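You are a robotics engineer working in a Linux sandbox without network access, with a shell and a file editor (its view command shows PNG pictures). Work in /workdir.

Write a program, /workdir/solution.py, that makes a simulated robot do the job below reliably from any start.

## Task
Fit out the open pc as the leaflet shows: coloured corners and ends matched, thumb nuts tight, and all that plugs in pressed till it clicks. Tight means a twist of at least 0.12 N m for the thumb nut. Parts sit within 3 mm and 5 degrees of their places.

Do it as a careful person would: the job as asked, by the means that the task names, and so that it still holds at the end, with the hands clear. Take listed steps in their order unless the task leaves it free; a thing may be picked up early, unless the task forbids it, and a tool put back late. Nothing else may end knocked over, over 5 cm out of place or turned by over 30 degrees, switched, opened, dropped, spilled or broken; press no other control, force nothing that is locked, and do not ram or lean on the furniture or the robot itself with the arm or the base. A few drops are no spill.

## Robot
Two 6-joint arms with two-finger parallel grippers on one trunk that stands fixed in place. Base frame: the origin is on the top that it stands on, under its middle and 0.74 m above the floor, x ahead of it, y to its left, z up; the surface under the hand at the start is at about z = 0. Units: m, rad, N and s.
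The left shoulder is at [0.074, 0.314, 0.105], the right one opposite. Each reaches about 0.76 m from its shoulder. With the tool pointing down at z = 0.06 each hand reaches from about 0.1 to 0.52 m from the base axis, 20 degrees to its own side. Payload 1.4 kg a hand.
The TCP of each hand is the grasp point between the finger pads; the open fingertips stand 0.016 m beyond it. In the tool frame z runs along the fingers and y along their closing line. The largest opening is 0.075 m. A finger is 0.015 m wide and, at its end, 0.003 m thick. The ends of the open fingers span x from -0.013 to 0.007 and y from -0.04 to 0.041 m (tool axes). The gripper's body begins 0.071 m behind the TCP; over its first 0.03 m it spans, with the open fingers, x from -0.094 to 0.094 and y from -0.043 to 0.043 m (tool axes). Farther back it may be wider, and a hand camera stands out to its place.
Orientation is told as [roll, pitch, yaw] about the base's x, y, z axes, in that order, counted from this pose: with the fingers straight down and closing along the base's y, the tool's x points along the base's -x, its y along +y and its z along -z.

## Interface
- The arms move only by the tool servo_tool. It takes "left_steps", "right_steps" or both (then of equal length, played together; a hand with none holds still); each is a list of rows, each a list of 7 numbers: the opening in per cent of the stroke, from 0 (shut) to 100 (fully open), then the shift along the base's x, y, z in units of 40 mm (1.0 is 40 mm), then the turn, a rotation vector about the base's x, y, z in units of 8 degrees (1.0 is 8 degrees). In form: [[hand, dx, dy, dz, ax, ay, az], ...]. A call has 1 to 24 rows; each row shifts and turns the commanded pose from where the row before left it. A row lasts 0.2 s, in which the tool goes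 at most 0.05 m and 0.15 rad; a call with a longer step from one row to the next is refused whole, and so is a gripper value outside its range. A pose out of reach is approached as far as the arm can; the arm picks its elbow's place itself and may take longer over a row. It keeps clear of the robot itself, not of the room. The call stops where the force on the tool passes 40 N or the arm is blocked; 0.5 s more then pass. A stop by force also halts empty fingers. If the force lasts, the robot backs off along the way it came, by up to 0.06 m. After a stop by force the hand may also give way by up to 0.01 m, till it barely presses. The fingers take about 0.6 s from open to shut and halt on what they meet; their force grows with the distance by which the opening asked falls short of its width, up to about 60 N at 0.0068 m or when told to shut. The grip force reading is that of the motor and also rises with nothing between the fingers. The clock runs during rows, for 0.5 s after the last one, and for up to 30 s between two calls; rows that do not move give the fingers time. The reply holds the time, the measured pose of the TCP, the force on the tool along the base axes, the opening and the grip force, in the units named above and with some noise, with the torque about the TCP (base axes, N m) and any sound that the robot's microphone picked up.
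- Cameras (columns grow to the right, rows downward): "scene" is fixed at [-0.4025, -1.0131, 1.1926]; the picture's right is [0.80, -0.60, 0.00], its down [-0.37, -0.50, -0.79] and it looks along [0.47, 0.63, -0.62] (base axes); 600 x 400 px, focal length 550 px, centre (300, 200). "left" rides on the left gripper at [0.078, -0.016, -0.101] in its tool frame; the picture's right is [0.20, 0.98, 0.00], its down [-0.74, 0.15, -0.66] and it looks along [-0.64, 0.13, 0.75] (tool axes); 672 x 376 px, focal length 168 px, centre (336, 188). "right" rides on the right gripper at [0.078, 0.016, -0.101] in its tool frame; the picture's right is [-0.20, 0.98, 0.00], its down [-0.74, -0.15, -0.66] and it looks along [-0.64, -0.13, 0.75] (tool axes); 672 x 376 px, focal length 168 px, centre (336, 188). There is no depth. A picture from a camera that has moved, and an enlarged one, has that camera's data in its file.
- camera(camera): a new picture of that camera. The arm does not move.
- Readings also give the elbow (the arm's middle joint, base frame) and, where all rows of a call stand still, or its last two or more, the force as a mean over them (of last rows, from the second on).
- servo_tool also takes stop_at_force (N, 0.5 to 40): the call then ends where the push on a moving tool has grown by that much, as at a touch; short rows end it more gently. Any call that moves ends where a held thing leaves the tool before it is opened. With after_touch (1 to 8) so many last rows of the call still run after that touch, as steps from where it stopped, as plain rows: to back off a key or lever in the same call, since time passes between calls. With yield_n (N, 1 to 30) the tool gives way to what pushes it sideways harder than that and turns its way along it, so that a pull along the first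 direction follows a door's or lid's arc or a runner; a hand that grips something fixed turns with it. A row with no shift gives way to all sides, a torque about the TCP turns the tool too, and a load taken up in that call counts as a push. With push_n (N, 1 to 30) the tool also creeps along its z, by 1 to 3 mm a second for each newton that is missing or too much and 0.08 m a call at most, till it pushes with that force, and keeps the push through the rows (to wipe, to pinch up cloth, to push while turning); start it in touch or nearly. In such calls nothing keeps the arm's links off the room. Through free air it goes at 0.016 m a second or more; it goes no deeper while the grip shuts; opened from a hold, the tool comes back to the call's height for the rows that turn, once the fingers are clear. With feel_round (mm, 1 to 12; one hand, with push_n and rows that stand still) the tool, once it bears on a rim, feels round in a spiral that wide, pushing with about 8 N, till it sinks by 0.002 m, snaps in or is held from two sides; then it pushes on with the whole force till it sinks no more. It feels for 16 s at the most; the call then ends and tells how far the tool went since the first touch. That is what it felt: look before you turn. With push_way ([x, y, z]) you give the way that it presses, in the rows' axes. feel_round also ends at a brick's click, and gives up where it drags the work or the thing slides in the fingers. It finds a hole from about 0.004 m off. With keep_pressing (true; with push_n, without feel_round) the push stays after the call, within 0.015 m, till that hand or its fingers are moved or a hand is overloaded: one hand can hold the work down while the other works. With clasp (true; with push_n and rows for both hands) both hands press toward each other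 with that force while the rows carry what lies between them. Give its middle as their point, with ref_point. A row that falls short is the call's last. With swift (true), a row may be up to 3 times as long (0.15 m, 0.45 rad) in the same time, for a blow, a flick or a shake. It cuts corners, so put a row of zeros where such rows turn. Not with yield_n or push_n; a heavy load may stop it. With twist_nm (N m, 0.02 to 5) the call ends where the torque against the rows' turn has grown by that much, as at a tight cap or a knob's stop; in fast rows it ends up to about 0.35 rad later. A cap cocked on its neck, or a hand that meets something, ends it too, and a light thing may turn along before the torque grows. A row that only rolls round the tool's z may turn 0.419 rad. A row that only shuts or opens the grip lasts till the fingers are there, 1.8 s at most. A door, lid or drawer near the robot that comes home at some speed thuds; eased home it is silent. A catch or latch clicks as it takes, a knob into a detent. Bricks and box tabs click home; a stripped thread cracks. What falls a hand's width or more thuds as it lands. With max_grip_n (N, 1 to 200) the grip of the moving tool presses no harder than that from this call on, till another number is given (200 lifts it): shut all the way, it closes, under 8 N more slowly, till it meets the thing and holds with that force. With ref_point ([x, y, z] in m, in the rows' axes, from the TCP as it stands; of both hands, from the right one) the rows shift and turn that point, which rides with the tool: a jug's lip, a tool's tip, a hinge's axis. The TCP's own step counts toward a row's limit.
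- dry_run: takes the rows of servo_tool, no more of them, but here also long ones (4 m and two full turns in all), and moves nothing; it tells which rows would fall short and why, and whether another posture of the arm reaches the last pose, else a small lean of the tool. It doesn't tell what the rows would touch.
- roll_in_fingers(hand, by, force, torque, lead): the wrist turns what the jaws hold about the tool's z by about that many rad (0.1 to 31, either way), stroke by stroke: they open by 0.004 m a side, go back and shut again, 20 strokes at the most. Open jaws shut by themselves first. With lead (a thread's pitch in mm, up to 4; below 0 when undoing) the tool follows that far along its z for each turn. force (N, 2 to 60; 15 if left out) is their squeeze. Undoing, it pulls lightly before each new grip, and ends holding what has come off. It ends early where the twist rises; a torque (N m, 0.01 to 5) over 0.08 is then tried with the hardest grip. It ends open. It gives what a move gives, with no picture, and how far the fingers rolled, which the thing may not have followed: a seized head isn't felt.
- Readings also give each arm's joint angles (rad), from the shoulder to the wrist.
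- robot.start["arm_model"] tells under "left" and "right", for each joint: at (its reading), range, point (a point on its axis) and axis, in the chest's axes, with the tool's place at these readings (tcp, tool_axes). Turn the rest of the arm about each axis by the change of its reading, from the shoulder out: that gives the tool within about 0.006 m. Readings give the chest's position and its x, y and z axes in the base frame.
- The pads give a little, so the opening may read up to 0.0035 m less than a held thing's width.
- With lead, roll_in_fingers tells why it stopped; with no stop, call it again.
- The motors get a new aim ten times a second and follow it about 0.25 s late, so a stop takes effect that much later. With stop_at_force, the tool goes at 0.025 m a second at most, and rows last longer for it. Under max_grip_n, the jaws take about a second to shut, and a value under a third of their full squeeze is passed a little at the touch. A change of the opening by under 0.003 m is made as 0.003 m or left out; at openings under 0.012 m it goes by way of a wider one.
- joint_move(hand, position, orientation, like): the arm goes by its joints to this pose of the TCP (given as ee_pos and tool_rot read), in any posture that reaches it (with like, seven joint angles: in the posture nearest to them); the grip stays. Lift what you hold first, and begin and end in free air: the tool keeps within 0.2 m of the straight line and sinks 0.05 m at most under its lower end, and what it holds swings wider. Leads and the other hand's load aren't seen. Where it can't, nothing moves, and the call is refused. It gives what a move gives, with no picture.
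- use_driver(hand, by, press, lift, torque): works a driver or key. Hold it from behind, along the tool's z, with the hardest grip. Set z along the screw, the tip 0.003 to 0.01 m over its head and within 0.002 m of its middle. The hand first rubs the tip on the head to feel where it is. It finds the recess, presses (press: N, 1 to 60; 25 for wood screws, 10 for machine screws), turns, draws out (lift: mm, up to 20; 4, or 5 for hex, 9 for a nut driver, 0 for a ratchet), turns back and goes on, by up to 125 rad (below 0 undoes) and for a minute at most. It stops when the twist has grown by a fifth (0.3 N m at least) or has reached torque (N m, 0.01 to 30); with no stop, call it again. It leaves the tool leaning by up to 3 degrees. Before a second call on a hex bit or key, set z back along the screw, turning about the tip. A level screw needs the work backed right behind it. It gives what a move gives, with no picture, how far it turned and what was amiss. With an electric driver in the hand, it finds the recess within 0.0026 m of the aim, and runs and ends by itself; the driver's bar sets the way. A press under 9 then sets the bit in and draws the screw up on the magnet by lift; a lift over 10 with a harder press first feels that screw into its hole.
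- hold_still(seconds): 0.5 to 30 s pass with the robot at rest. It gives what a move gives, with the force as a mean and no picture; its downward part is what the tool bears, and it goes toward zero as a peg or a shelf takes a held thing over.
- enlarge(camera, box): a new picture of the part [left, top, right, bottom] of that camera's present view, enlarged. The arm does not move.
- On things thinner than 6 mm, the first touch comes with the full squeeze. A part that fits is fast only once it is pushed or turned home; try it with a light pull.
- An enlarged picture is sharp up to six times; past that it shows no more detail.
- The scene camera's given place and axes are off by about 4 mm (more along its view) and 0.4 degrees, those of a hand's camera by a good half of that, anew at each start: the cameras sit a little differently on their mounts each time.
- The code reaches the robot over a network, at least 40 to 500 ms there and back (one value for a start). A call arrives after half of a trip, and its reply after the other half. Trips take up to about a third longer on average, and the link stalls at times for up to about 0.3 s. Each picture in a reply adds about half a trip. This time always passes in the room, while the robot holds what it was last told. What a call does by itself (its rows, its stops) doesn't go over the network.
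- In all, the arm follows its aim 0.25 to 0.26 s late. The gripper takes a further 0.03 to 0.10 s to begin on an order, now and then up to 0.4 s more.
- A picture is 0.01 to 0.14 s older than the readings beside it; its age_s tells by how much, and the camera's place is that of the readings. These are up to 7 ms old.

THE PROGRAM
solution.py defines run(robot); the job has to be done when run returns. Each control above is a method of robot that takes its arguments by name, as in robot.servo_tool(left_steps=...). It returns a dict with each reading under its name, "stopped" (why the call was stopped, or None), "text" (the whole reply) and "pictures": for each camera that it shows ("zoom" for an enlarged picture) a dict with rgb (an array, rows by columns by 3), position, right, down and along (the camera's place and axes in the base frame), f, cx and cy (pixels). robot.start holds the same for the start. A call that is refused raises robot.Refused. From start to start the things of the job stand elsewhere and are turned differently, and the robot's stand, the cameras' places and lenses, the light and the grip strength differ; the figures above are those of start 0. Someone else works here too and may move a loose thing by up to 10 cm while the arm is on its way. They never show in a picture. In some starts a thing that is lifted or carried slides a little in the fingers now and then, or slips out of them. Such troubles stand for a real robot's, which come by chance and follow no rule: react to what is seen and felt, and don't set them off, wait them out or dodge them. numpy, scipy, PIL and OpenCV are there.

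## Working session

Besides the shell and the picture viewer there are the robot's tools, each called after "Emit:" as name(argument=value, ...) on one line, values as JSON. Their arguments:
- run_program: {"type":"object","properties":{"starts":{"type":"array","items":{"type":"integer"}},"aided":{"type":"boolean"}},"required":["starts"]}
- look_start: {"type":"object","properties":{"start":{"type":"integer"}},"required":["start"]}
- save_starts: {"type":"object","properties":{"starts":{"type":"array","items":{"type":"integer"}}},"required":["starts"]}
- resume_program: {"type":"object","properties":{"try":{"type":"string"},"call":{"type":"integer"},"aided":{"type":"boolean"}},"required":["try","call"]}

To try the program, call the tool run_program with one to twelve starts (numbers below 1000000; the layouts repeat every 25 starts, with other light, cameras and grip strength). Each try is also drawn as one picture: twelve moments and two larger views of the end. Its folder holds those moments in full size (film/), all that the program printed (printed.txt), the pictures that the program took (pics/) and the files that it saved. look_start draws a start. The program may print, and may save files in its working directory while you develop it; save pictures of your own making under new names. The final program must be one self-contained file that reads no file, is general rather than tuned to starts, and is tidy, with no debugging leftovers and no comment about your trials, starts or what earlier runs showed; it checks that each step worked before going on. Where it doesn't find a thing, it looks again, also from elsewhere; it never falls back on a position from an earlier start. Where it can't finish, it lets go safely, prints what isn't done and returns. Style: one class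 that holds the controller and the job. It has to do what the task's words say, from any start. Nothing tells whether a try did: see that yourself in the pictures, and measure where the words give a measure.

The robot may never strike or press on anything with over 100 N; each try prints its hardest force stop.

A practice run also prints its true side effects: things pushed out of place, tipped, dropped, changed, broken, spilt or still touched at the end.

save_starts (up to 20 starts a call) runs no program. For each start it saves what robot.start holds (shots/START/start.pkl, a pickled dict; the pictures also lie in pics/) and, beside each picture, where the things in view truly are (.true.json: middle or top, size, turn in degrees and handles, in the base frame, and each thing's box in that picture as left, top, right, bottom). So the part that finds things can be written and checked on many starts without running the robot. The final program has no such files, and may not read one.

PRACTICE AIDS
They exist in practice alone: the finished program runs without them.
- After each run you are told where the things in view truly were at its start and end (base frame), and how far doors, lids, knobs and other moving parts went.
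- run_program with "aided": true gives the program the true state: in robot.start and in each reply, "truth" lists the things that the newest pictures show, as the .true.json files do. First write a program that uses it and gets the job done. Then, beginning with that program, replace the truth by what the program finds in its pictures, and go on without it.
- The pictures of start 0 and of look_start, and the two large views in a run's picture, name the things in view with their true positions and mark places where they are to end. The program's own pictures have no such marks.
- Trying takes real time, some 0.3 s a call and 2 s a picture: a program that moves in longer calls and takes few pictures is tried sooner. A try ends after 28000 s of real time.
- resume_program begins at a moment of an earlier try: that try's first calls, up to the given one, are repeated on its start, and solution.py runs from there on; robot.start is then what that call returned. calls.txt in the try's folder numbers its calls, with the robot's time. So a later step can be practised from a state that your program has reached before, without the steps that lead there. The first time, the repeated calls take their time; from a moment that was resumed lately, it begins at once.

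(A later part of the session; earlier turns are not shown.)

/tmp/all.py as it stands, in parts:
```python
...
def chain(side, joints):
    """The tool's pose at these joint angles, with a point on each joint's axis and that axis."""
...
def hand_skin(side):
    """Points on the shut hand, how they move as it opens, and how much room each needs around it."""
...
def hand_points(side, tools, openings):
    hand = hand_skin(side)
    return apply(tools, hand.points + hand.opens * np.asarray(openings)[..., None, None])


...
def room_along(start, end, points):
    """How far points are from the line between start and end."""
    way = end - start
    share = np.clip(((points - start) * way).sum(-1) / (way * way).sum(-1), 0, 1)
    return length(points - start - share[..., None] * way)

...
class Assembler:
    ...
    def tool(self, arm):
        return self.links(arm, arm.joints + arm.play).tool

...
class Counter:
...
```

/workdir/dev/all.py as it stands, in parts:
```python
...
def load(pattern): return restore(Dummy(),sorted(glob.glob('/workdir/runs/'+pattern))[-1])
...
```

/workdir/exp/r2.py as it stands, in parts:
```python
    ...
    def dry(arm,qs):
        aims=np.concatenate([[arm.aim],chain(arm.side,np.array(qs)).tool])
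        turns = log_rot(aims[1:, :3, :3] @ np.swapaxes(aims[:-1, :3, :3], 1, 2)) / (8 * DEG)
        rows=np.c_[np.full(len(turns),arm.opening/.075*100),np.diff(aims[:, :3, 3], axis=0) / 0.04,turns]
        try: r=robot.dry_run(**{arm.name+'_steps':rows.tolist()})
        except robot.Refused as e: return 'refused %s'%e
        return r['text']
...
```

```bash
cd /workdir; cat src/d_vision.py src/d_vision2.py
```

```text
# ---------------------------------------------------------------- seeing shapes

def project(view, points):
    """Pixels (from the picture's corner) of points given in the camera's axes."""
    depth = np.maximum(points[..., 2:], 1e-3)
    return points[..., :2] / depth * view.f + view.centre


def rays(view, pixels):
    flat = (np.asarray(pixels, float) - view.centre) / view.f
    return np.concatenate([flat, np.ones(flat.shape[:-1] + (1,))], -1)


def sample(image, pixels):
    """The image's values at rows of pixels."""
    at = (pixels - 0.5).astype(np.float32)
    values = cv2.remap(image, at[..., 0], at[..., 1], cv2.INTER_LINEAR, borderMode=cv2.BORDER_REPLICATE)
    return values.astype(np.float32)


def tones(rgb, white):
    """Log brightness and log colour ratios, all zero for the table's own grey."""
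    scaled = np.log(rgb / white.astype(np.float32) + 0.08) - np.float32(math.log(1.08))
    red, green, blue = scaled[..., 0], scaled[..., 1], scaled[..., 2]
    return np.stack([(red + green + blue) / 3, red - green, blue - green], -1)


def likeness(tone, paint):
    """How well tones match a paint, from 0 to 1."""
    spec = PAINT_TABLE[paint]
    off = ((tone[..., 0] - spec[..., 0]) / spec[..., 3]) ** 2
    off += ((tone[..., 1] - spec[..., 1]) ** 2 + (tone[..., 2] - spec[..., 2]) ** 2) / spec[..., 4] ** 2
    return 1 / (1 + (off / 3) ** 2)


def cast(view, scene, pixels):
    """What the pixels see of a scene, a list of (shape, its pose in the camera's axes)."""
    direction = rays(view, pixels)
    count = len(direction)
    hit = Record(depth=np.full(count, np.inf), thing=np.full(count, -1), solid=np.full(count, -1),
                 paint=np.zeros(count, int), normal=np.zeros((count, 3)))
    for index, (shape, frame) in enumerate(scene):
        eye = inverse(frame)[:3, 3]
        local = direction @ frame[:3, :3]
        corners = apply(frame, shape.corners)
        flat = project(view, corners)
        low, high = flat.min(1), flat.max(1)
        inside = ((pixels[:, 0] >= low[:, :1]) & (pixels[:, 0] <= high[:, :1])
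                  & (pixels[:, 1] >= low[:, 1:]) & (pixels[:, 1] <= high[:, 1:]))
        for k in np.nonzero(inside.any(1) & (corners[..., 2].max(1) > 0))[0]:
            chosen, solid = np.nonzero(inside[k])[0], shape.solids[k]
            slope = local[chosen] @ solid.planes[:, :3].T
            slope[np.abs(slope) < 1e-12] = 1e-12
            reach = -(solid.planes[:, :3] @ eye + solid.planes[:, 3]) / slope
            entry = np.where(slope < 0, reach, -np.inf)
            near, far = entry.max(1), np.where(slope > 0, reach, np.inf).min(1)
            won = (near <= far) & (near > 0) & (near < hit.depth[chosen])
            chosen = chosen[won]
            hit.depth[chosen], hit.thing[chosen], hit.solid[chosen] = near[won], index, k
            hit.paint[chosen] = solid.paint
            hit.normal[chosen] = solid.planes[entry[won].argmax(1), :3] @ frame[:3, :3].T
    return hit


def outline(view, scene, most=500, spacing=7.0):
    """Points on the edges of the scene's first shape that show in the view, with the paints beside them."""
    shape, frame = scene[0]
    ends = apply(frame, shape.ends)
    normals = shape.normals @ frame[:3, :3].T
    facing = np.einsum("eij,ej->ei", normals, unit(ends.mean(1))) < 0
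    smooth = np.einsum("ej,ej->e", normals[:, 0], normals[:, 1]) > 0.8
    wanted = np.where(smooth, facing[:, 0] != facing[:, 1], facing.any(1))
    index = np.nonzero(wanted & (ends[..., 2].max(1) > 0.02))[0]
    flat = project(view, np.concatenate([ends[index, :, :2], np.maximum(ends[index, :, 2:], 0.02)], -1))
    counts = np.minimum(np.linalg.norm(flat[:, 1] - flat[:, 0], axis=1) / spacing, 400)
    counts = (counts + (index * 0.618) % 1).astype(int)
    edge = np.repeat(index, counts)
    part = (np.arange(len(edge)) - np.repeat(np.cumsum(counts) - counts, counts) + 0.5) / np.repeat(counts, counts)
    points = ends[edge, 0] + part[:, None] * (ends[edge, 1] - ends[edge, 0])
    pixels = project(view, points)
    keep = np.nonzero((points[:, 2] > 0.02) & (pixels > 5).all(1) & (pixels < view.size - 5).all(1))[0]
    keep = keep[::max(1, len(keep) // (3 * most))]
    edge, points, pixels = edge[keep], points[keep], pixels[keep]
    along = unit(project(view, points + 1e-4 * unit(ends[edge, 1] - ends[edge, 0])) - pixels)
    across = along[:, ::-1] * [1, -1]
    hit = cast(view, scene, np.concatenate([pixels + k * across for k in (-2.5, -0.3, 0.3, 2.5)]))
    depth, thing, solid, paint = (a.reshape(4, -1) for a in (hit.depth, hit.thing, hit.solid, hit.paint))
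    normal = hit.normal.reshape(4, -1, 3)
    level = np.abs(depth[1:3] - points[:, 2]) < 1.5 * MM
    seen = ((thing[1:3] == 0) & (solid[1:3] == shape.owner[edge]) & level).any(0)
    seen &= (depth[1:3] > points[:, 2] - 1.5 * MM).all(0)
    plain = (paint[0] == paint[1]) & (paint[2] == paint[3])
    crease = (normal[1] * normal[2]).sum(1) < 0.7
    keep = np.nonzero(seen & plain & ((paint[1] != paint[2]) | crease))[0]
    if len(keep) > most:
        keep = keep[np.linspace(0, len(keep) - 1, most).astype(int)]
    return Record(local=apply(inverse(frame), points[keep]), pixels=pixels[keep], across=across[keep],
                  along=along[keep], paints=paint[1:3, keep].T, edge=edge[keep])


def find_edges(view, marks, reach, most=4):
    """For each outline point the likeliest picture edges across it: their offsets and merits."""
    steps = np.arange(-reach - 4, reach + 5)
    line = marks.pixels[:, None] + steps[:, None] * marks.across[:, None]
    profile = sum(sample(view.rgb, line + k * marks.along[:, None]) for k in (-2.0, 0.0, 2.0)) / 3
    slope = np.linalg.norm(profile[:, 5:-3] - profile[:, 3:-5], axis=2)
    before = tones((profile[:, 1:-7] + profile[:, 2:-6]) / 2, view.white)
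    after = tones((profile[:, 6:-2] + profile[:, 7:-1]) / 2, view.white)
    change = after - before
    contrast = np.minimum(np.linalg.norm(change, axis=2), 2.5 * slope / (profile[:, 4:-4].mean(2) + 12))
    first, second = marks.paints[:, :1], marks.paints[:, 1:]
    merit = contrast ** 2 / (contrast ** 2 + 0.15 ** 2) * likeness(before, first) * likeness(after, second)
    expected = PAINT_TABLE[second, :3] - PAINT_TABLE[first, :3]
    expected[..., 0] *= np.abs(expected[..., 0]) > 0.7
    size = np.linalg.norm(expected, axis=2)
    agree = (change * expected).sum(2) / (size + 1e-6) / (np.linalg.norm(change, axis=2) + 1e-6)
    known = (first > 0) & (second > 0) & (size > 0.3)
    merit *= np.where(known, np.clip(0.25 + 1.5 * agree, 0.03, 1), 1)
    peak = np.zeros(slope.shape, bool)
    peak[:, 1:-1] = (slope[:, 1:-1] >= slope[:, :-2]) & (slope[:, 1:-1] > slope[:, 2:])
    merit *= peak & (line[:, 4:-4] > 2).all(2) & (line[:, 4:-4] < view.size - 2).all(2)
    best = np.clip(np.argsort(-merit, 1)[:, :most], 1, slope.shape[1] - 2)
    left, mid, right = (np.take_along_axis(slope, best + k, 1) for k in (-1, 0, 1))
    offset = best - reach + np.clip(0.5 * (left - right) / np.minimum(left - 2 * mid + right, -1e-6), -0.5, 0.5)
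    return offset, np.take_along_axis(merit, best, 1)


def edge_motion(view, frame, marks):
    """Pixels that each outline point moves across its edge per step of the shape in its own axes."""
    points = apply(frame, marks.local)
    depth = points[:, 2:]
    pull = np.c_[marks.across, -(marks.across * points[:, :2]).sum(1, keepdims=True) / depth] * view.f / depth
    pull = pull @ frame[:3, :3]
    return np.c_[np.cross(marks.local, pull), pull]


def fit(views, shape, guess, spread, others=(), rounds=3, most=400):
    """Lays a shape's edges on those of the views.

    guess is its pose and spread the covariance of a step from there; others are shapes with poses
    that may hide it or lie behind it. Gives the pose, what the views tell of it, and the share of
    its edges that were found."""
    prior = np.linalg.inv(spread)
    frame, unsure = guess, spread
    out = Record(pose=guess, information=np.zeros((6, 6)), found=0.0, count=0)
    for turn in range(rounds):
        rows, offsets, merits = [], [], []
        for view in views:
            to_camera = inverse(view.pose)
            scene = [(s, to_camera @ f) for s, f in [(shape, frame), *view.own, *others]]
            marks = outline(view, scene, most)
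            if len(marks.edge) < 6:
                continue
            motion = edge_motion(view, scene[0][1], marks)
            sway = np.sqrt(np.einsum("ni,ij,nj->n", motion, unsure, motion))
            reach = int(np.clip(2.5 * np.percentile(sway, 80) + 3, 6, 70))
            offset, merit = find_edges(view, marks, reach, 6)
            rows.append(motion)
            offsets.append(offset)
            merits.append(merit)
        if not rows:
            return out
        motion, offset, merit = np.concatenate(rows), np.concatenate(offsets), np.concatenate(merits)
        step, information, found = settle(motion, offset, merit, prior, gap(guess, frame), unsure, turn == 0)
        frame = nudged(frame, step)
        out = Record(pose=frame, information=information, found=found, count=len(motion))
        if turn > 0 and np.abs(motion @ step).max() < 1.0:
            break
        moved = np.outer(step, step) * 0.1
        unsure = np.linalg.inv(prior + information / 25) + moved
    return out


def settle(motion, offset, merit, prior, drift, unsure, search):
    """The step that brings most outline points onto good edges, tried from several beginnings."""
    sway = math.sqrt(np.einsum("ni,ij,nj->", motion, unsure, motion) / len(motion))
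    steps = np.zeros((1, 6))
    if search and sway > 1.5:
        root = np.linalg.cholesky(unsure)
        _, modes = np.linalg.eigh(root.T @ motion.T @ motion @ root)
        grid = np.linspace(-2.6, 2.6, int(np.clip(2.2 * sway, 7, 27)) // 2 * 2 + 1)
        trial = np.array(list(itertools.product(grid, grid))) @ (root @ modes[:, -2:]).T
        some = slice(None, None, max(1, len(motion) // 150))
        miss = offset[some] - (trial @ motion[some].T)[..., None]
        score = (merit[some] / (1 + (miss / max(2.0, 0.25 * sway)) ** 2)).max(2).mean(1)
        score = score.reshape(len(grid), -1).astype(np.float32)
        tops = np.nonzero((score >= cv2.dilate(score, np.ones((3, 3)))).ravel())[0]
        steps = np.r_[steps, trial[tops[np.argsort(-score.ravel()[tops])[:4]]]]
    share = min(1.0, 40 / len(motion))
    width = max(0.4 * sway, 2.0)
    for _ in range(16):
        miss = offset - (steps @ motion.T)[..., None]
        pull = merit * np.exp(-0.5 * (miss / width) ** 2)
        total = pull.sum(2) + 0.12
        weight = pull.sum(2) / total * share / width ** 2
        target = (pull * miss).sum(2) / total * share / width ** 2
        information = (motion.T * weight[:, None]) @ motion
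        slope = target @ motion - (steps + drift) @ prior
        steps = steps + np.linalg.solve(information + prior, slope[..., None])[..., 0]
        width = max(0.75 * width, 1.0)
    miss = offset - (steps @ motion.T)[..., None]
    found = (merit * np.exp(-0.5 * (miss / 1.5) ** 2)).max(2).mean(1)
    best = np.argmax(found - 0.004 * np.einsum("si,ij,sj->s", steps + drift, prior, steps + drift))
    return steps[best], information[best], float(found[best])



def root(information, floor):
    """Weights for a step, from what is known of it and the least doubt that remains."""
    return np.linalg.cholesky(np.linalg.inv(np.linalg.inv(information + np.eye(6)) + floor)).T


def on_level(view, pixels, height):
    """Where the rays of these pixels reach this height."""
    direction = rays(view, pixels) @ view.pose[:3, :3].T
    return view.pose[:3, 3] + direction * (height - view.pose[2, 3]) / np.minimum(direction[:, 2:], -1e-3)


def shown(view, points):
    """The share of these points that lie in the view."""
    pixels = project(view, apply(inverse(view.pose), points))
    return ((pixels > 0) & (pixels < view.size)).all(-1).mean(-1)


def table_colour(views):
    """The colour in which a camera shows the grey table, from the pixels that look at its near part."""
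    colours = []
    for view in views:
        ends = on_level(view, pixel_grid(view.size, 6).reshape(-1, 2), 0)
        colours.append(view.rgb[3::6, 3::6].reshape(-1, 3)[(np.abs(ends[:, :2] - [0.24, 0]) < [0.22, 0.6]).all(1)])
    colours = np.concatenate(colours).astype(np.float32)
    white = np.full(3, 140.0)
    for brightness, colour in ((0.8, 0.25), (0.6, 0.15), (0.5, 0.08), (0.4, 0.05)):
        tone = tones(colours, white)
        white = np.median(colours[(np.abs(tone[:, 0]) < brightness) & (length(tone[:, 1:]) < colour)], 0)
    return white


# ---------------------------------------------------------------- finding shapes

PROBES = 40
SEARCH_ORDER = ["red", "blue", "green", "metal", "slate", "black", "yellow"]
DIRECTIONS = np.array([(math.sqrt(1 - z * z) * math.cos(2.4 * k), math.sqrt(1 - z * z) * math.sin(2.4 * k), z)
                       for k, z in enumerate(np.linspace(-0.99, 0.99, 80))])


def pixel_grid(size, step):
    return np.stack(np.meshgrid(*[np.arange(step / 2, n, step) for n in size]), -1)


def template(shape, direction):
    """What a shape shows from one side: points on its faces, just outside it, and on and along its edges."""
    if direction not in shape.templates:
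        extent = length(shape.high - shape.low)
        distance = max(0.3, 1.5 * extent)
        camera = pose(axes_from(-DIRECTIONS[direction], [1, 2, 3]), shape.middle + distance * DIRECTIONS[direction])
        view = Record(f=260 * distance / extent, centre=np.full(2, 150.0), size=np.full(2, 300))
        scene = [(shape, inverse(camera))]
        pixels = pixel_grid(view.size, 5).reshape(-1, 2)
        hit = cast(view, scene, pixels)
        painted = np.nonzero(hit.paint)[0]
        painted = painted[np.argsort(hit.paint[painted], kind="stable")]
        weights = np.cumsum(np.bincount(hit.paint)[hit.paint[painted]] ** -0.55)
        faces = painted[np.searchsorted(weights, (np.arange(PROBES) + 0.5) / PROBES * weights[-1])]
        marks = outline(view, scene, 400, 3.0)
        pick = lambda among: among[np.linspace(0, len(among) - 1, PROBES).astype(int)]
        beyond = cast(view, scene, np.concatenate([marks.pixels + k * marks.across for k in (-3, 3)])).thing < 0
        rim = pick(np.nonzero(beyond)[0])
        rim, outward = rim % len(marks.edge), np.where(rim < len(marks.edge), -1, 1)[:, None]
        edges = np.r_[rim[::2], pick(np.arange(len(marks.edge)))[::2]]
        along = unit(np.diff(shape.ends[marks.edge[edges]], axis=1)[:, 0])
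        shape.templates[direction] = (
            np.r_[apply(camera, rays(view, pixels[faces]) * hit.depth[faces, None]),
                  marks.local[rim] + (3 * MM + 0.02 * extent) * outward * marks.across[rim] @ camera[:3, :2].T,
                  marks.local[edges], marks.local[edges] + MM * along].astype(np.float32),
            np.r_[hit.paint[faces], marks.paints[rim].max(1)])
    return shape.templates[direction]


def sketch(view, step=2):
< truncated lines 282-289 >
...)
    layers = np.dstack([tone, spread[..., :2] / (spread[..., 2:] + 0.12), np.full(size[::-1], 9, np.float32)])
    plain = (likeness(tone, PAINT_NAMES.index("table")) > 0.5) & (field[..., 2] < 0.25)
    return Record(pose=view.pose, f=view.f / step, centre=view.centre / step, size=size, plain=plain,
                  layers=layers.astype(np.float16))


def cover(view, scene):
    """Enters known things into a sketch's depth."""
    pixels = pixel_grid(view.size, 2)
    hit = cast(view, [(shape, inverse(view.pose) @ frame) for shape, frame in scene], pixels.reshape(-1, 2))
    depth = np.minimum(hit.depth, 9).reshape(pixels.shape[:2]).astype(np.float32)
    depth = cv2.resize(depth, tuple(view.size), interpolation=cv2.INTER_NEAREST)
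    view.layers[..., 5] = np.minimum(view.layers[..., 5], depth)


def read_layers(view, local):
    """A sketch's layers behind points in the camera's axes, their pixels, and whether they show."""
    pixels = local[..., :2] / np.maximum(local[..., 2:], np.float32(1e-3)) * np.float32(view.f) + np.float32(view.centre)
    column, row = (np.clip(pixels[..., k], 0, view.size[k] - 1).astype(np.int32) for k in (0, 1))
    values = view.layers.reshape(-1, 6).take(row * view.size[0] + column, 0).astype(np.float32)
    inside = (np.abs(pixels[..., 0] - column) < 1) & (np.abs(pixels[..., 1] - row) < 1)
    return values, pixels, inside & (local[..., 2] < values[..., 5] + 0.008) & (local[..., 2] > 0.02)


def resemblance(views, shape, frames, most=4):
    """How well the shape at each of these poses matches the best placed sketches, from 0 to 1."""
    middles = apply(frames, shape.middle)
    corners = apply(frames, shape.middle + 0.3 * (shape.high - shape.low) * [[1, 1, 1], [1, -1, 1], [-1, 1, 1], [-1, -1, 1]])
    worth = np.zeros((len(views), len(frames)))
    for k, view in enumerate(views):
        local = apply(inverse(view.pose), corners)
        steep = unit(view.pose[:3, 3] - middles)[:, Z]
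        worth[k] = read_layers(view, local)[2].mean(1) * np.minimum(view.f / np.abs(local[:, 0, Z]) / 600, 1) * (0.4 + steep)
    worth *= worth >= np.sort(worth, 0)[-min(most, len(views))]
    total, weight = np.zeros(len(frames)), np.full(len(frames), 0.15)
    for view, own in zip(views, worth):
        chosen = np.nonzero(own > 0.1)[0]
        if len(chosen) == 0:
            continue
        seen = (inverse(view.pose) @ frames[chosen]).astype(np.float32)
        sides, index = np.unique(((inverse(seen)[:, :3, 3] - shape.middle) @ DIRECTIONS.T).argmax(1), return_inverse=True)
        points, paints = (np.array(column)[index] for column in zip(*[template(shape, side) for side in sides]))
        values, pixels, shows = read_layers(view, apply(seen, points))
        face, rim, edge, ahead = (slice(k * PROBES, (k + 1) * PROBES) for k in range(4))
        like = likeness(values[:, :2 * PROBES], paints)
        dx, dy = np.moveaxis(pixels[:, ahead] - pixels[:, edge], -1, 0)
        run = (values[:, edge, 3] * (dx * dx - dy * dy) + values[:, edge, 4] * 2 * dx * dy) / (dx * dx + dy * dy + 1e-9)
        spill = like[:, rim] * (1 - likeness(np.zeros(3), paints[:, rim]))
        colour, spill, run = ((value * shows[:, part]).sum(1) / (shows[:, part].sum(1) + 2)
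                              for value, part in ((like[:, face], face), (spill, rim), (run, edge)))
        share = own[chosen] * shows.mean(1)
        total[chosen] += share * colour ** 1.5 * (1 - 0.7 * spill) * (0.2 + np.maximum(run, -0.1))
        weight[chosen] += share
    return total / weight


def hints(views, paint, allowed, random, count):
    """Rays through pixels of this paint that nothing known explains and that end at allowed places."""
    eyes, ways = [], []
    for view in views:
        rows, columns = np.nonzero(~view.plain & (view.layers[..., 5] > 1))
        like = likeness(view.layers[rows, columns].astype(np.float32), paint) > 0.6
        rows, columns = rows[like], columns[like]
        pixels = np.c_[columns, rows][random.permutation(len(rows))[:3000]] + 0.5
        pixels = pixels[allowed(on_level(view, pixels, 0.02))]
        ways.append(rays(view, pixels) @ view.pose[:3, :3].T)
        eyes.append(np.tile(view.pose[:3, 3], (len(pixels), 1)))
    eyes, ways = np.concatenate(eyes), np.concatenate(ways)
    chosen = random.integers(len(eyes), size=count) if len(eyes) else []
    return eyes[chosen], ways[chosen]


def thin_out(frames, scores, shape, count, apart):
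    """Indices of the best poses, no two of which put the shape in nearly the same place."""
    left, kept = np.argsort(-scores)[:1500], []
    ends = apply(frames, [shape.low, shape.high])
    while len(left) and len(kept) < count:
        kept.append(left[0])
        left = left[length(ends[left] - ends[left[0]]).max(1) > apart]
    return kept


def search(views, kind, allowed, random, tries=6000):
    """Poses at which the sketches may show this kind of thing, with their scores, the best first."""
    shape, frames = kind.shape, []
    for paint in kind.marks:
        eyes, ways = hints(views, PAINT_NAMES.index(paint), allowed, random, tries // len(kind.marks))
        own = skin([s for s in shape.solids if PAINT_NAMES[s.paint] == paint], 4 * MM)
        turn = spin(Z, random.uniform(-math.pi, math.pi, len(eyes))) @ random.choice(kind.rests, len(eyes))
        turn = exp_rot(random.normal(size=(len(eyes), 3)) * min(kind.leans, 1) * 0.12) @ turn if len(eyes) else turn
        floor = (shape.bulk[0].points @ turn[:, Z].T).min(0) - random.choice(kind.heights, len(eyes)) * MM
        marks = np.einsum("nij,nj->ni", turn, random.choice(own, len(eyes)))
        ends = eyes + ways * ((marks[:, Z] - floor - eyes[:, Z]) / np.minimum(ways[:, Z], -1e-3))[:, None]
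        frames.append(pose(turn, ends - marks))
    frames = np.concatenate(frames)
    frames = frames[allowed(apply(frames, shape.middle))]
    if len(frames) == 0:
        return frames, np.zeros(0)
    scores = resemblance(views, shape, frames, 3)
    size = length(shape.high - shape.low)
    for keep, brood, sway in ((150, 8, 1), (80, 12, 0.8), (50, 16, 0.6), (30, 20, 0.45), (20, 24, 0.3), (16, 24, 0.2)):
        best = thin_out(frames, scores, shape, keep, 0.008 + 0.2 * size * sway)
        parents = np.repeat(frames[best], brood, 0)
        steps = random.normal(size=(len(parents), 6)) * sway * (random.random((len(parents), 6)) < 0.6)
        turn = exp_rot(steps[:, :3] * [0.15 * kind.leans, 0.15 * kind.leans, 0.2]) @ parents[:, :3, :3]
        middles = apply(parents, shape.middle) + steps[:, 3:] * (0.003 + 0.04 * size) * [1, 1, 0.5]
        young = pose(turn, middles - turn @ shape.middle)
        young[:, Z, 3] -= apply(young, shape.bulk[0].points)[..., Z].min(1) - np.clip(
            apply(young, shape.bulk[0].points)[..., Z].min(1), -2 * MM, (max(kind.heights) + 2) * MM)
        frames = np.r_[frames[best], young[allowed(middles)]]
        scores = resemblance(views, shape, frames)
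    best = thin_out(frames, scores, shape, 30, 0.008)
    return frames[best], scores[best]


def about(frame, spread):
    """The covariance of a step in a frame's own axes, from that of a step of its parent."""
    back = frame[:3, :3].T
    carry = np.block([[back, np.zeros((3, 3))], [-back @ np.cross(np.eye(3), frame[:3, 3]), back]])
    return carry @ spread @ carry.T


def resting(frame, point, degrees, millimetres):
    """The covariance of a step in a frame's own axes, from spreads in the room's axes at a point of it."""
    return about(pose(frame[:3, :3], -frame[:3, :3] @ point), doubt(degrees, millimetres))


def turned(frame, point, angle):
    """The frame turned about the upright line through one of its points."""
    pivot = pose(position=apply(frame, point))
    return pivot @ pose(spin(Z, angle)) @ inverse(pivot) @ frame


def mistakable(kind, frame):
    """The poses for which this one is easily taken: the same thing turned round."""
    marked = np.concatenate([s.points for s in kind.shape.solids if PAINT_NAMES[s.paint] == kind.marks[0]])
    pivots = [kind.shape.middle] + [(marked.min(0) + marked.max(0)) / 2] * int(kind.shape.high[X] > 0.06)
    return [turned(frame, pivot, k * math.pi / 2) for pivot in pivots for k in kind.doubles]


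def weigh(views, kind, guess, others, millimetres=4):
    """Fits a thing to each of the views that show it best; gives the mean pose and how well it fits."""
    shape = kind.shape
    middle = apply(guess, shape.middle)
    points = apply(guess, shape.skin[::len(shape.skin) // 24 + 1])
    worth = [read_layers(view.sketch, apply(inverse(view.pose), points))[2].mean() ** 2
             * min(1.5, view.f / length(middle - view.pose[:3, 3]) / 1000) for view in views]
    lean = 4 if kind.leans else 0.7
    spread = resting(guess, shape.middle, [lean, lean, 4], [millimetres, millimetres, 2.5])
    floor = resting(guess, shape.middle, 0.5, 2.0 if len(views) > 1 else 0.05)
    total, pull, found, weight = np.linalg.inv(spread) / 9, np.zeros(6), 0, 0.2
    for k in np.argsort(worth)[::-1][:3]:
        if worth[k] > 0.15:
            result = fit([views[k]], shape, guess, spread, others, 3, 200)
            weights = root(result.information, floor)
            information = weights.T @ weights * result.found
            total, pull = total + information, pull + information @ gap(guess, result.pose)
            found, weight = found + worth[k] * result.found, weight + worth[k]
    frame = nudged(guess, np.linalg.solve(total, pull))
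    return Record(pose=frame, found=found / weight, look=resemblance([v.sketch for v in views], shape, frame[None])[0])


def overlap(shape, frame, scene):
    """The share of a shape that lies well inside the things of a scene."""
    points = apply(frame, shape.middle + 0.6 * (shape.skin - shape.middle))
    inside = [room_beside(other.solids, apply(inverse(place), points)) < -MM for other, place in scene
              if length(apply(place, other.middle) - apply(frame, shape.middle)) < 0.25]
    return np.any(inside, 0).mean() if inside else 0.0


def detect(views, kind, allowed, scene, random):
    """The likeliest thing of this kind that the views show and that is not in the scene yet, or None."""
    merit = lambda seen: seen.found * math.sqrt(max(seen.look, 0)) * (overlap(kind.shape, seen.pose, scene) < 0.3)
    sightings = []
    for _ in range(2):
        tried = np.array([apply(seen.pose, kind.shape.middle) for seen in sightings[:1]] + [9 * UP])
        frames, scores = search([view.sketch for view in views], kind,
                                lambda p: allowed(p) & (length(p[:, None] - tried).min(1) > 0.07 * len(sightings[:1])), random)
        sightings += [weigh(views, kind, frame, scene) for frame in frames[:5]]
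        sightings.sort(key=merit, reverse=True)
        if not sightings or merit(sightings[0]) > 0.33:
            break
    if sightings:
        sightings += [weigh(views, kind, frame, scene) for frame in mistakable(kind, sightings[0].pose)]
        best = max(sightings, key=merit)
        best.merit = merit(best)
        return best if best.merit > 0.08 else None


def clutter(views, places):
    """How high things stand at these places that are neither the bare table nor known."""
    heights, standing = np.zeros(len(places)), np.arange(len(places))
    masks = [(cv2.erode(np.uint8(view.layers[..., 5] > 1), np.ones((5, 5))) > 0,
              cv2.erode(np.uint8(view.plain), np.ones((2, 2))) == 0) for view in views]
    for height in (0.005, 0.025, 0.045, 0.065, 0.085):
        seen, taken = np.zeros((2, len(standing)))
        for view, (unknown, marked) in zip(views, masks):
            local = apply(inverse(view.pose), places[standing] + height * UP)
            _, pixels, shows = read_layers(view, local)
            column, row = np.clip(pixels, 0, view.size - 1).astype(int).T
            weight = shows * unknown[row, column] * np.minimum(1, 0.3 / np.maximum(local[:, Z], 0.01)) ** 2
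            seen, taken = seen + weight, taken + weight * marked[row, column]
        standing = standing[taken > 0.8 * seen + 0.2]
        heights[standing] = height + 0.01
    return heights


def hunt(views, shape, guess, spread, others, random):
    """Searches the views for a shape as far as spread allows, and fits it."""
    coarse = [sketch(view, 4) for view in views]
    for view, own in zip(views, coarse):
        cover(own, view.own + others)
    scale = np.linalg.cholesky(spread).T
    steps = random.normal(size=(1500, 6)) * 1.2
    for keep, sway in ((60, 0.45), (40, 0.3), (20, 0.2), (10, 0.12), (3, 0)):
        frames = nudged(guess, steps @ scale)
        scores = resemblance(coarse, shape, frames) * np.exp(-0.008 * (steps ** 2).sum(1))
        kept = thin_out(frames, scores, shape, keep, 0.03 * length(shape.high - shape.low))
        steps = np.r_[steps[kept], np.repeat(steps[kept], 14, 0) + random.normal(size=(14 * len(kept), 6)) * sway]
    return max((fit(views, shape, frame, spread / 9, others, 5) for frame in frames[kept]), key=lambda seen: seen.found)


def home_in(views, shape, guess, spread, others, random, enough=0.45, wider=1):
    """Fits a shape to the views; where its edges are not found at once, searches for a clearly better pose."""
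    near = fit(views, shape, guess, spread, others, 5)
    if near.found >= enough:
        return near
    far = hunt(views, shape, guess, spread * wider ** 2, others, random)
    return far if far.found > 1.1 * near.found else near


def register(view, shape, frame, point, others, random):
    """Moves a view's camera so that a known shape shows in it at its pose, most truly near a point."""
    spread = resting(frame, apply(inverse(frame), point), [0.4, 0.4, 0.8], [3, 3, 2])
    seen = home_in([view], shape, frame, spread, others, random, 0.3, 1.5)
    shift = frame @ inverse(seen.pose)
    trace('   register', view.arm.name, 'found %.2f' % seen.found, log_rot(shift[:3, :3]) / DEG, (apply(shift, point) - point) / MM, level=1.5)  #dbg
    view.pose, view.tool = shift @ view.pose, shift @ view.tool
    view.own = [(view.own[0][0], view.tool)] + view.own[1:]
    return seen.found


def bedded(kind, frame):
    """The pose with its tilt and height put right, where they are near those at which such a thing rests."""
    ups = kind.rests[:, Z]
    up = ups[(ups @ frame[Z, :3]).argmax()]
    middle = apply(frame, kind.shape.middle)
    if not kind.leans:
        turn = exp_rot(np.cross(frame[:3, :3] @ up, UP)) @ frame[:3, :3]
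        frame = pose(turn, middle - turn @ kind.shape.middle)
    rise = np.array(kind.heights) * MM - apply(frame, kind.shape.bulk[0].points)[:, Z].min()
    rise = rise[np.abs(rise).argmin()]
    return shifted(frame, rise * UP) if abs(rise) < 4 * MM else frame


def aligned(kind, frame, like):
    """Of the poses in which a thing looks the same, the one nearest to like."""
    same = frame @ (kind.turns if len(kind.turns) <= 4 else pose(spin(Z, np.arange(360) * DEG)))
    return same[np.einsum("nij,ij->n", same[:, :3, :3], like[:3, :3]).argmax()]
```

```bash
cd /workdir; ls -la /tmp/okbad.pk; cat > /tmp/t1.py <<'E'
exec(open('/workdir/dev/all.py').read())
import re,collections
D=pickle.load(open('runs/031_start11/dry.pk','rb'))
c=collections.Counter(re.sub(r'[-\d.]+','#',t)[:260] for s,q,t in D)
for k,v in c.most_common(8): print(v,k)
OK,BAD=pickle.load(open('/tmp/okbad.pk','rb'))
print(len(OK),len(BAD))
E
python3 /tmp/t1.py
```

```text
-rw-r--r-- 1 agent agent 559915 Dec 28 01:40 /tmp/okbad.pk
225 every row is in reach
16 right hand would fall short: row #, #, #, #, #, #, #, #, #, #, #, #, #, #, #, #, #, #, # (row #: the arm would meet the robot's body; short by # m and # rad; no clear posture reaches the last pose from here)
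14 left hand would fall short: row #, #, #, #, #, #, #, #, #, #, #, #, #, #, #, #, #, #, # (row #: the arm would meet the robot's body; short by # m and # rad; no clear posture reaches the last pose from here)
10 right hand would fall short: row #, #, #, #, #, #, #, #, #, #, #, #, #, #, #, #, #, #, #, # (row #: the arm would meet the robot's body; short by # m and # rad; no clear posture reaches the last pose from here)
9 left hand would fall short: row #, #, #, #, #, #, #, #, #, #, #, #, #, #, #, #, #, #, #, # (row #: the arm would meet the robot's body; short by # m and # rad; no clear posture reaches the last pose from here)
8 left hand would fall short: row #, #, #, #, # (row #: the arm would meet the robot's body; short by # m and # rad; no clear posture reaches the last pose from here)
8 left hand would fall short: row #, #, #, #, #, # (row #: the arm would meet the robot's body; short by # m and # rad; no clear posture reaches the last pose from here; it does with the tool turned by [#, #, #] rad about the base axes)
8 left hand would fall short: row #, #, #, #, # (row #: the arm would meet the robot's body; short by # m and # rad; no clear posture reaches the last pose from here; it does with the tool turned by [#, #, #] rad about the base axes)
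6500 204
```

```bash
cd /workdir; cat > /tmp/t2.py <<'E'
exec(open('/workdir/dev/all.py').read())
OK,BAD=pickle.load(open('/tmp/okbad.pk','rb'))
def mirror(L): return np.array([q for s,q in L])
ok,bad=mirror(OK),mirror(BAD)
def feats(q):
    L=chain(1,q); P=hand_points(1,L.tool,np.full(len(q),0.075))
    _,up,el,pi,wr,_=np.moveaxis(L.points[:,None],2,0)
    f={}
    col=lambda p,z0,z1,c=(0.06,0.3): room_along(np.array([*c,z0]),np.array([*c,z1]),p)
    f['hand_col']=col(P,0,0.105).min(1)
    f['hand_upper']=room_along(up,el,P).min(1)
    f['hand_mast']=col(P,0,0.6,(-0.0,0)).min(1)
    fore=np.concatenate([el+k*(pi-el) for k in np.linspace(0,1,12)],1)
    f['fore_mast']=col(fore,0,0.6,(0,0)).min(1)
    w=np.concatenate([pi+k*(wr-pi) for k in np.linspace(0,1,4)],1)
    f['wrist_mast']=col(w,0,0.6,(0,0)).min(1)
    f['wrist_upper']=room_along(up,el,w).min(1)
    f['wrist_col']=col(w,0,0.105).min(1)
    f['hand_fore']=room_along(el,el+0.7*(pi-el),P).min(1)
    return f,L
fo,Lo=feats(ok); fb,Lb=feats(bad)
for k in fo: print(k,'ok pct',np.percentile(fo[k],[0,.2,1,5])*1e3,'bad',np.percentile(fb[k],[0,10,30,50])*1e3)
thr={k:np.percentile(fo[k],1.5) for k in fo}
ex=np.any([fb[k]<thr[k] for k in fo],0); print(ex.mean())
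for i in np.nonzero(~ex)[0][:40]: print(np.round(bad[i]*100).astype(int), Lb.tool[i,:3,3]*1e3, np.array([fb[k][i] for k in fb])*1e3)
q=np.array([[1.238,-0.584,2.512,1.222,1.455,1.477]]); print({k:round(v[0]*1e3) for k,v in feats(q)[0].items()})
E
python3 /tmp/t2.py
```

```text
hand_col ok pct [39.2 49.1 58.  71.6] bad [34.  52.2 61.5 72.6]
hand_upper ok pct [15.  25.2 33.2 48.5] bad [12.5 30.4 43.8 48.2]
hand_mast ok pct [ 1.2  3.2  9.8 27.2] bad [  1.    7.7  26.2 157.1]
fore_mast ok pct [23.9 35.2 54.3 87.4] bad [ 20.3  63.8 107.9 205.1]
wrist_mast ok pct [24.7 41.4 62.2 98.7] bad [ 25.8  71.1 112.3 242.1]
wrist_upper ok pct [103.3 137.8 151.3 170.2] bad [ 97.6 148.5 163.5 184.7]
wrist_col ok pct [121.4 153.8 168.4 191.5] bad [115.5 167.9 186.3 212.1]
hand_fore ok pct [50.2 51.3 52.7 55.7] bad [52.9 61.3 65.4 70.1]
0.6715686274509803
[ 159    5  230   77  193 -151] [154.4  48.4  24.1] [189.1 175.3  32.6  74.7  74.  222.3 257.3  85.4]
[-100  -48  243  132  166 -146] [ 70.3 425.   70. ] [ 64.2  45.  355.4 215.3 437.5 161.9 185.8  60.5]
[176 -27 244  79 187  77] [ 41.9 100.8  27.9] [136.9 124.3  23.6 120.9 107.1 197.5 219.7  86.1]
[ 63 -63 237 132 163  75] [131.9 222.   93.3] [ 64.1  45.5 174.3 278.1 277.9 175.6 199.7  59.9]
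[ 194  -20  235  102  172 -105] [ 53.  112.4  49.1] [122.7 103.2  41.8 109.8 109.8 200.3 227.7  74.7]
[142 -20 246  83 148 154] [32.  86.9 20. ] [140.7 124.6  46.7 139.1 136.4 190.7 213.2  84.2]
[148  36 146 123 174  95] [ 87.  -61.3 104.2] [306.9 229.5  17.3  88.1 114.4 252.2 409.9  66.6]
[ 98 -47 240 129 150  86] [ 81.5 187.2  76.9] [ 62.8  44.  143.3 226.6 226.6 172.2 197.   61.6]
[126  41 179  96 113 154] [ 62.4 -69.   43.7] [290.5 239.6  51.9 149.1 173.8 252.2 363.6  77.7]
[ 180  -21  230  105  191 -126] [107.   91.   76.3] [143.3 124.6  23.1  99.8  99.8 206.4 236.   73. ]
[ 170   -2  236  109  208 -114] [154.3 129.2  55.2] [127.  108.6  58.   75.4  75.4 192.2 220.9  72. ]
[133  -9 231  54 122 -52] [91.5 18.4 33.6] [136.8 117.5  24.4 139.3 132.4 222.  272.8  95.1]
[133  33 184 112 147  61] [84.4 29.  37.4] [222.1 172.   41.  129.9 140.1 252.1 341.   71.3]
[ 108  -62  241  135  164 -150] [163.9 224.2  89.2] [ 65.2  47.2 164.6 228.  227.8 165.5 188.5  58.6]
[194 -27 213 116 213 128] [ 30.5  76.2 111.3] [162.2 142.6  13.  112.6 104.1 229.4 270.8  70. ]
[-15 -54 237 138 159 121] [168.5 277.9  87.2] [ 62.4  44.4 228.  288.2 371.1 171.3 197.4  59.2]
[149  16 205 123 169 -13] [ 99.9 118.3  52.6] [122.6  70.4  29.5  83.8  83.8 235.6 289.   64.6]
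[ 148   39  164  104  110 -131] [ 55.  -75.1  52.9] [305.7 239.   28.1  85.7 112.5 252.2 389.9  74.9]
[ 158  -21  244   81  162 -143] [109.2  85.   23.4] [148.8 132.   26.6 119.4 112.6 196.6 219.5  85.6]
[-110  -36  250  108  191  160] [114.4 437.5  26. ] [ 87.9  68.9 388.5 237.1 462.5 163.6 184.8  73.8]
[180 -17 214 126 225 166] [81.  79.9 96. ] [155.4 135.5  34.8  81.9  81.9 220.6 263.6  65.2]
[143 -10 234 123 177 -68] [137.1 192.7  55.7] [ 89.1  69.3  94.3 121.5 121.5 187.6 218.4  66.3]
[-113  -41  245  129  110  154] [216.1 359.6  92.5] [ 63.1  43.5 362.9 223.3 448.8 160.6 184.4  64.1]
[-147  -13  239  125  125   63] [146.5 392.1  62.1] [ 75.7  56.5 379.  291.  492.  176.3 204.8  65.4]
[134 -33 238 120 161 -92] [128.9 184.7  60. ] [ 81.8  62.  121.3 160.  160.  181.3 207.6  66.3]
[144  39 168 114 157 182] [ 66.1 -62.5  45.5] [280.6 233.6  37.9 100.2 122.1 252.2 375.1  70.2]
[167 -24 229  82 143 -34] [28.1 72.4 60.8] [ 94.2  73.6  18.1 106.6  86.9 224.4 256.6  84.9]
[147 -30 239  60 151  -1] [76.8 49.3 52.9] [ 96.2  76.6  21.6 140.1 117.3 211.6 247.   94.1]
[-91 -72 238 136 156  33] [123.5 355.6  97.4] [ 65.8  47.  252.7 181.7 393.7 170.4 192.9  60. ]
[ 185  -22  221  119  185 -123] [89.9 97.4 95.7] [143.4 124.   33.   98.2  98.2 213.  249.1  66.8]
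[ 185  -11  241  107  200 -118] [119.5 123.7  50.7] [117.9  99.4  52.6  94.5  94.5 185.  210.9  72.5]
[-67 -52 226 145 151  68] [159.2 329.7 117.1] [ 65.6  46.1 266.1 232.  419.4 188.3 221.7  53.9]
[ 88 -52 239 136 155 118] [ 91.6 191.7  83.3] [ 63.1  45.7 118.1 243.2 243.2 169.7 195.4  60.6]
[ 135   16  205   85   96 -156] [ 69.9 -21.1  34.8] [247.9 226.6  26.2 123.4 124.1 245.4 314.7  81.6]
[172  -5 230 107 152  -5] [ 33.  153.4  32.9] [ 69.4  39.3  44.7  73.2  73.2 205.5 236.5  72.8]
[ -56  -42  246  122  188 -102] [106.6 431.2  72.5] [ 73.8  56.1 365.6 253.9 423.4 163.6 186.3  65.1]
[-68 -65 250 118 166  48] [141.2 358.2  61.3] [ 67.8  55.3 258.5 217.6 399.7 156.9 175.2  67.7]
[-153    4  226  120  140   42] [112.  430.7  44.6] [105.8  91.1 395.8 335.7 531.2 203.7 239.1  67. ]
[111   9 219 135 130  66] [ 55.1 151.5  70.9] [105.7  89.7  92.4 186.5 186.5 205.4 248.4  61.2]
[ 143   33  170  107  107 -126] [ 66.2 -51.1  57.8] [284.1 236.9  20.  100.8 119.  252.2 374.8  73.5]
{'hand_col': 61, 'hand_upper': 42, 'hand_mast': 118, 'fore_mast': 208, 'wrist_mast': 208, 'wrist_upper': 151, 'wrist_col': 171, 'hand_fore': 66}
```

```bash
cd /workdir; cat > /tmp/t3.py <<'E'
exec(open('/workdir/dev/all.py').read())
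from scipy.optimize import minimize
OK,BAD=pickle.load(open('/tmp/okbad.pk','rb'))
ok,bad=[np.array([q for s,q in L]) for L in (OK,BAD)]
def pts(q):
    L=chain(1,q); P=hand_points(1,L.tool,np.full(len(q),0.075))[:,hand_skin(1).room>0][:,::2]
    _,up,el,pi,wr,_=np.moveaxis(L.points[:,None],2,0)
    fore=np.concatenate([el+k*(pi-el) for k in np.linspace(0,1,6)]+[wr],1)
    return np.float32(P),np.float32(fore),np.float32(room_along(up,el,P).min(1))
def room(x,D):
    P,F,U=D; x=x*1e-3
    a=room_along(np.array([.06,.3,0]),np.array([.06,.3,x[0]]),P).min(1)-x[1]
    b=room_along(np.array([x[2],0,0]),np.array([x[3],0,.6]),P).min(1)-x[4]
    c=room_along(np.array([x[2],0,0]),np.array([x[3],0,.6]),F).min(1)-x[5]
    return np.min([a,b,c,U-x[6]],0),np.argmin([a,b,c,U-x[6]],0)
Do,Db=pts(ok),pts(bad)
x0=np.array([105,68,0,0,50,85,40.])
near=room(x0,Do)[0]<0.03; Do=[d[near] for d in Do]; print(near.sum())
def loss(x):
    return np.log1p(np.exp(-room(x,Do)[0]/.004)).clip(0,3).sum()*0.25+np.log1p(np.exp(room(x,Db)[0]/.004)).clip(0,4).sum()
r=minimize(loss,x0,method='Powell',options=dict(maxfev=500,xtol=.5)); print(r.x,r.fun,loss(x0))
ro,rb=room(r.x,Do),room(r.x,Db)
print('ok flagged',(ro[0]<0).sum(),np.bincount(ro[1][ro[0]<0]),'bad pct',np.percentile(rb[0],[10,30,50,70,80,90,95,99])*1e3)
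for k in range(4):
    if (rb[1]==k).any(): print(k,(rb[1]==k).sum(),np.percentile(rb[0][rb[1]==k],[10,50,70,90,97])*1e3, np.percentile(ro[0][ro[1]==k],[1,5,10,20,50])*1e3 if (ro[1]==k).any() else '')
E
time python3 /tmp/t3.py
```

```text
3066
[  69.1   78.4   37.9 -121.6   17.9  -33.6   34. ] 298.1753188479845 796.2719638320177
ok flagged 219 [114  96   0   9] bad pct [-15.   -9.2  -3.4   0.2   3.5  11.   15.2  36.9]
0 106 [-17.3  -4.4  -1.    7.1  17.4] [-13.1  -6.   -1.6   4.3  15.6]
1 79 [-12.4  -2.9   2.2  12.9  24.9] [-10.5  -0.9   4.1  12.   30.6]
3 19 [-6.9 -0.6  2.1  4.9  8.2] [-2.2  2.   5.2  9.3 19.5]
real	0m48.304s
user	0m44.501s
sys	0m3.690s
```

```bash
cd /workdir; cat > /tmp/t4.py <<'E'
exec(open('/workdir/dev/all.py').read())
OK,BAD=pickle.load(open('/tmp/okbad.pk','rb'))
ok,bad=[np.array([q for s,q in L]) for L in (OK,BAD)]
for name,q in (('ok',ok),('bad',bad)):
    L=chain(1,q)
    _,up,el,pi,wr,_=np.moveaxis(L.points[:,None],2,0)
    fore=np.concatenate([el+k*(pi-el) for k in np.linspace(0,1,26)]+[wr],1).reshape(-1,3)
    m=np.abs(fore[:,1])<0.02
    for z in np.arange(0.16,0.4,0.03):
        s=m&(fore[:,2]>z)&(fore[:,2]<z+.03)
        if s.any(): print(name,round(z,2),s.sum(),np.percentile(fore[s,0],[0,2,10,50])*1e3)
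E
python3 /tmp/t4.py; grep -rn "out of reach" runs/02[6-9]*/log.txt runs/030*/log.txt | head
```

```text
ok 0.16 92 [ 44.4  50.   65.8 176.3]
ok 0.19 241 [ 30.8  45.1  77.5 165.1]
ok 0.22 376 [ 33.5  48.8  88.3 205.4]
ok 0.25 1441 [ 31.4  57.6  88.6 167.4]
ok 0.28 2705 [ 23.3  51.6  81.3 142.2]
ok 0.31 1859 [ 21.5  37.4  74.4 133.9]
ok 0.34 1029 [ 27.   50.3  85.8 143. ]
bad 0.16 3 [37.7 37.7 37.9 38.7]
bad 0.19 7 [ 24.1  25.3  30.  105.9]
bad 0.22 7 [26.  26.1 26.6 39.3]
bad 0.25 31 [24.8 25.5 38.3 83.6]
bad 0.28 83 [17.6 19.7 34.8 88.8]
bad 0.31 24 [26.9 27.4 29.3 64.8]
bad 0.34 21 [44.  44.2 45.1 66.4]
runs/028_start11/log.txt:48:Trying again: the right arm was held up: out of reach.
runs/028_start11/log.txt:53:Trying again: the right arm was held up: out of reach.
runs/028_start11/log.txt:58:Trying again: the right arm was held up: out of reach.
runs/028_start11/log.txt:63:Trying again: the right arm was held up: out of reach.
runs/028_start11/log.txt:68:Trying again: the right arm was held up: out of reach.
runs/028_start11/log.txt:73:Trying again: the right arm was held up: out of reach.
runs/028_start11/log.txt:78:Trying again: the right arm was held up: out of reach.
runs/028_start11/log.txt:83:Trying again: the right arm was held up: out of reach.
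runs/028_start11/log.txt:84:FAILED thumb nut Trouble(Trouble('the right arm was held up: out of reach'))
runs/030_start11/log.txt:12:Trying again: the left arm was held up: out of reach.
```

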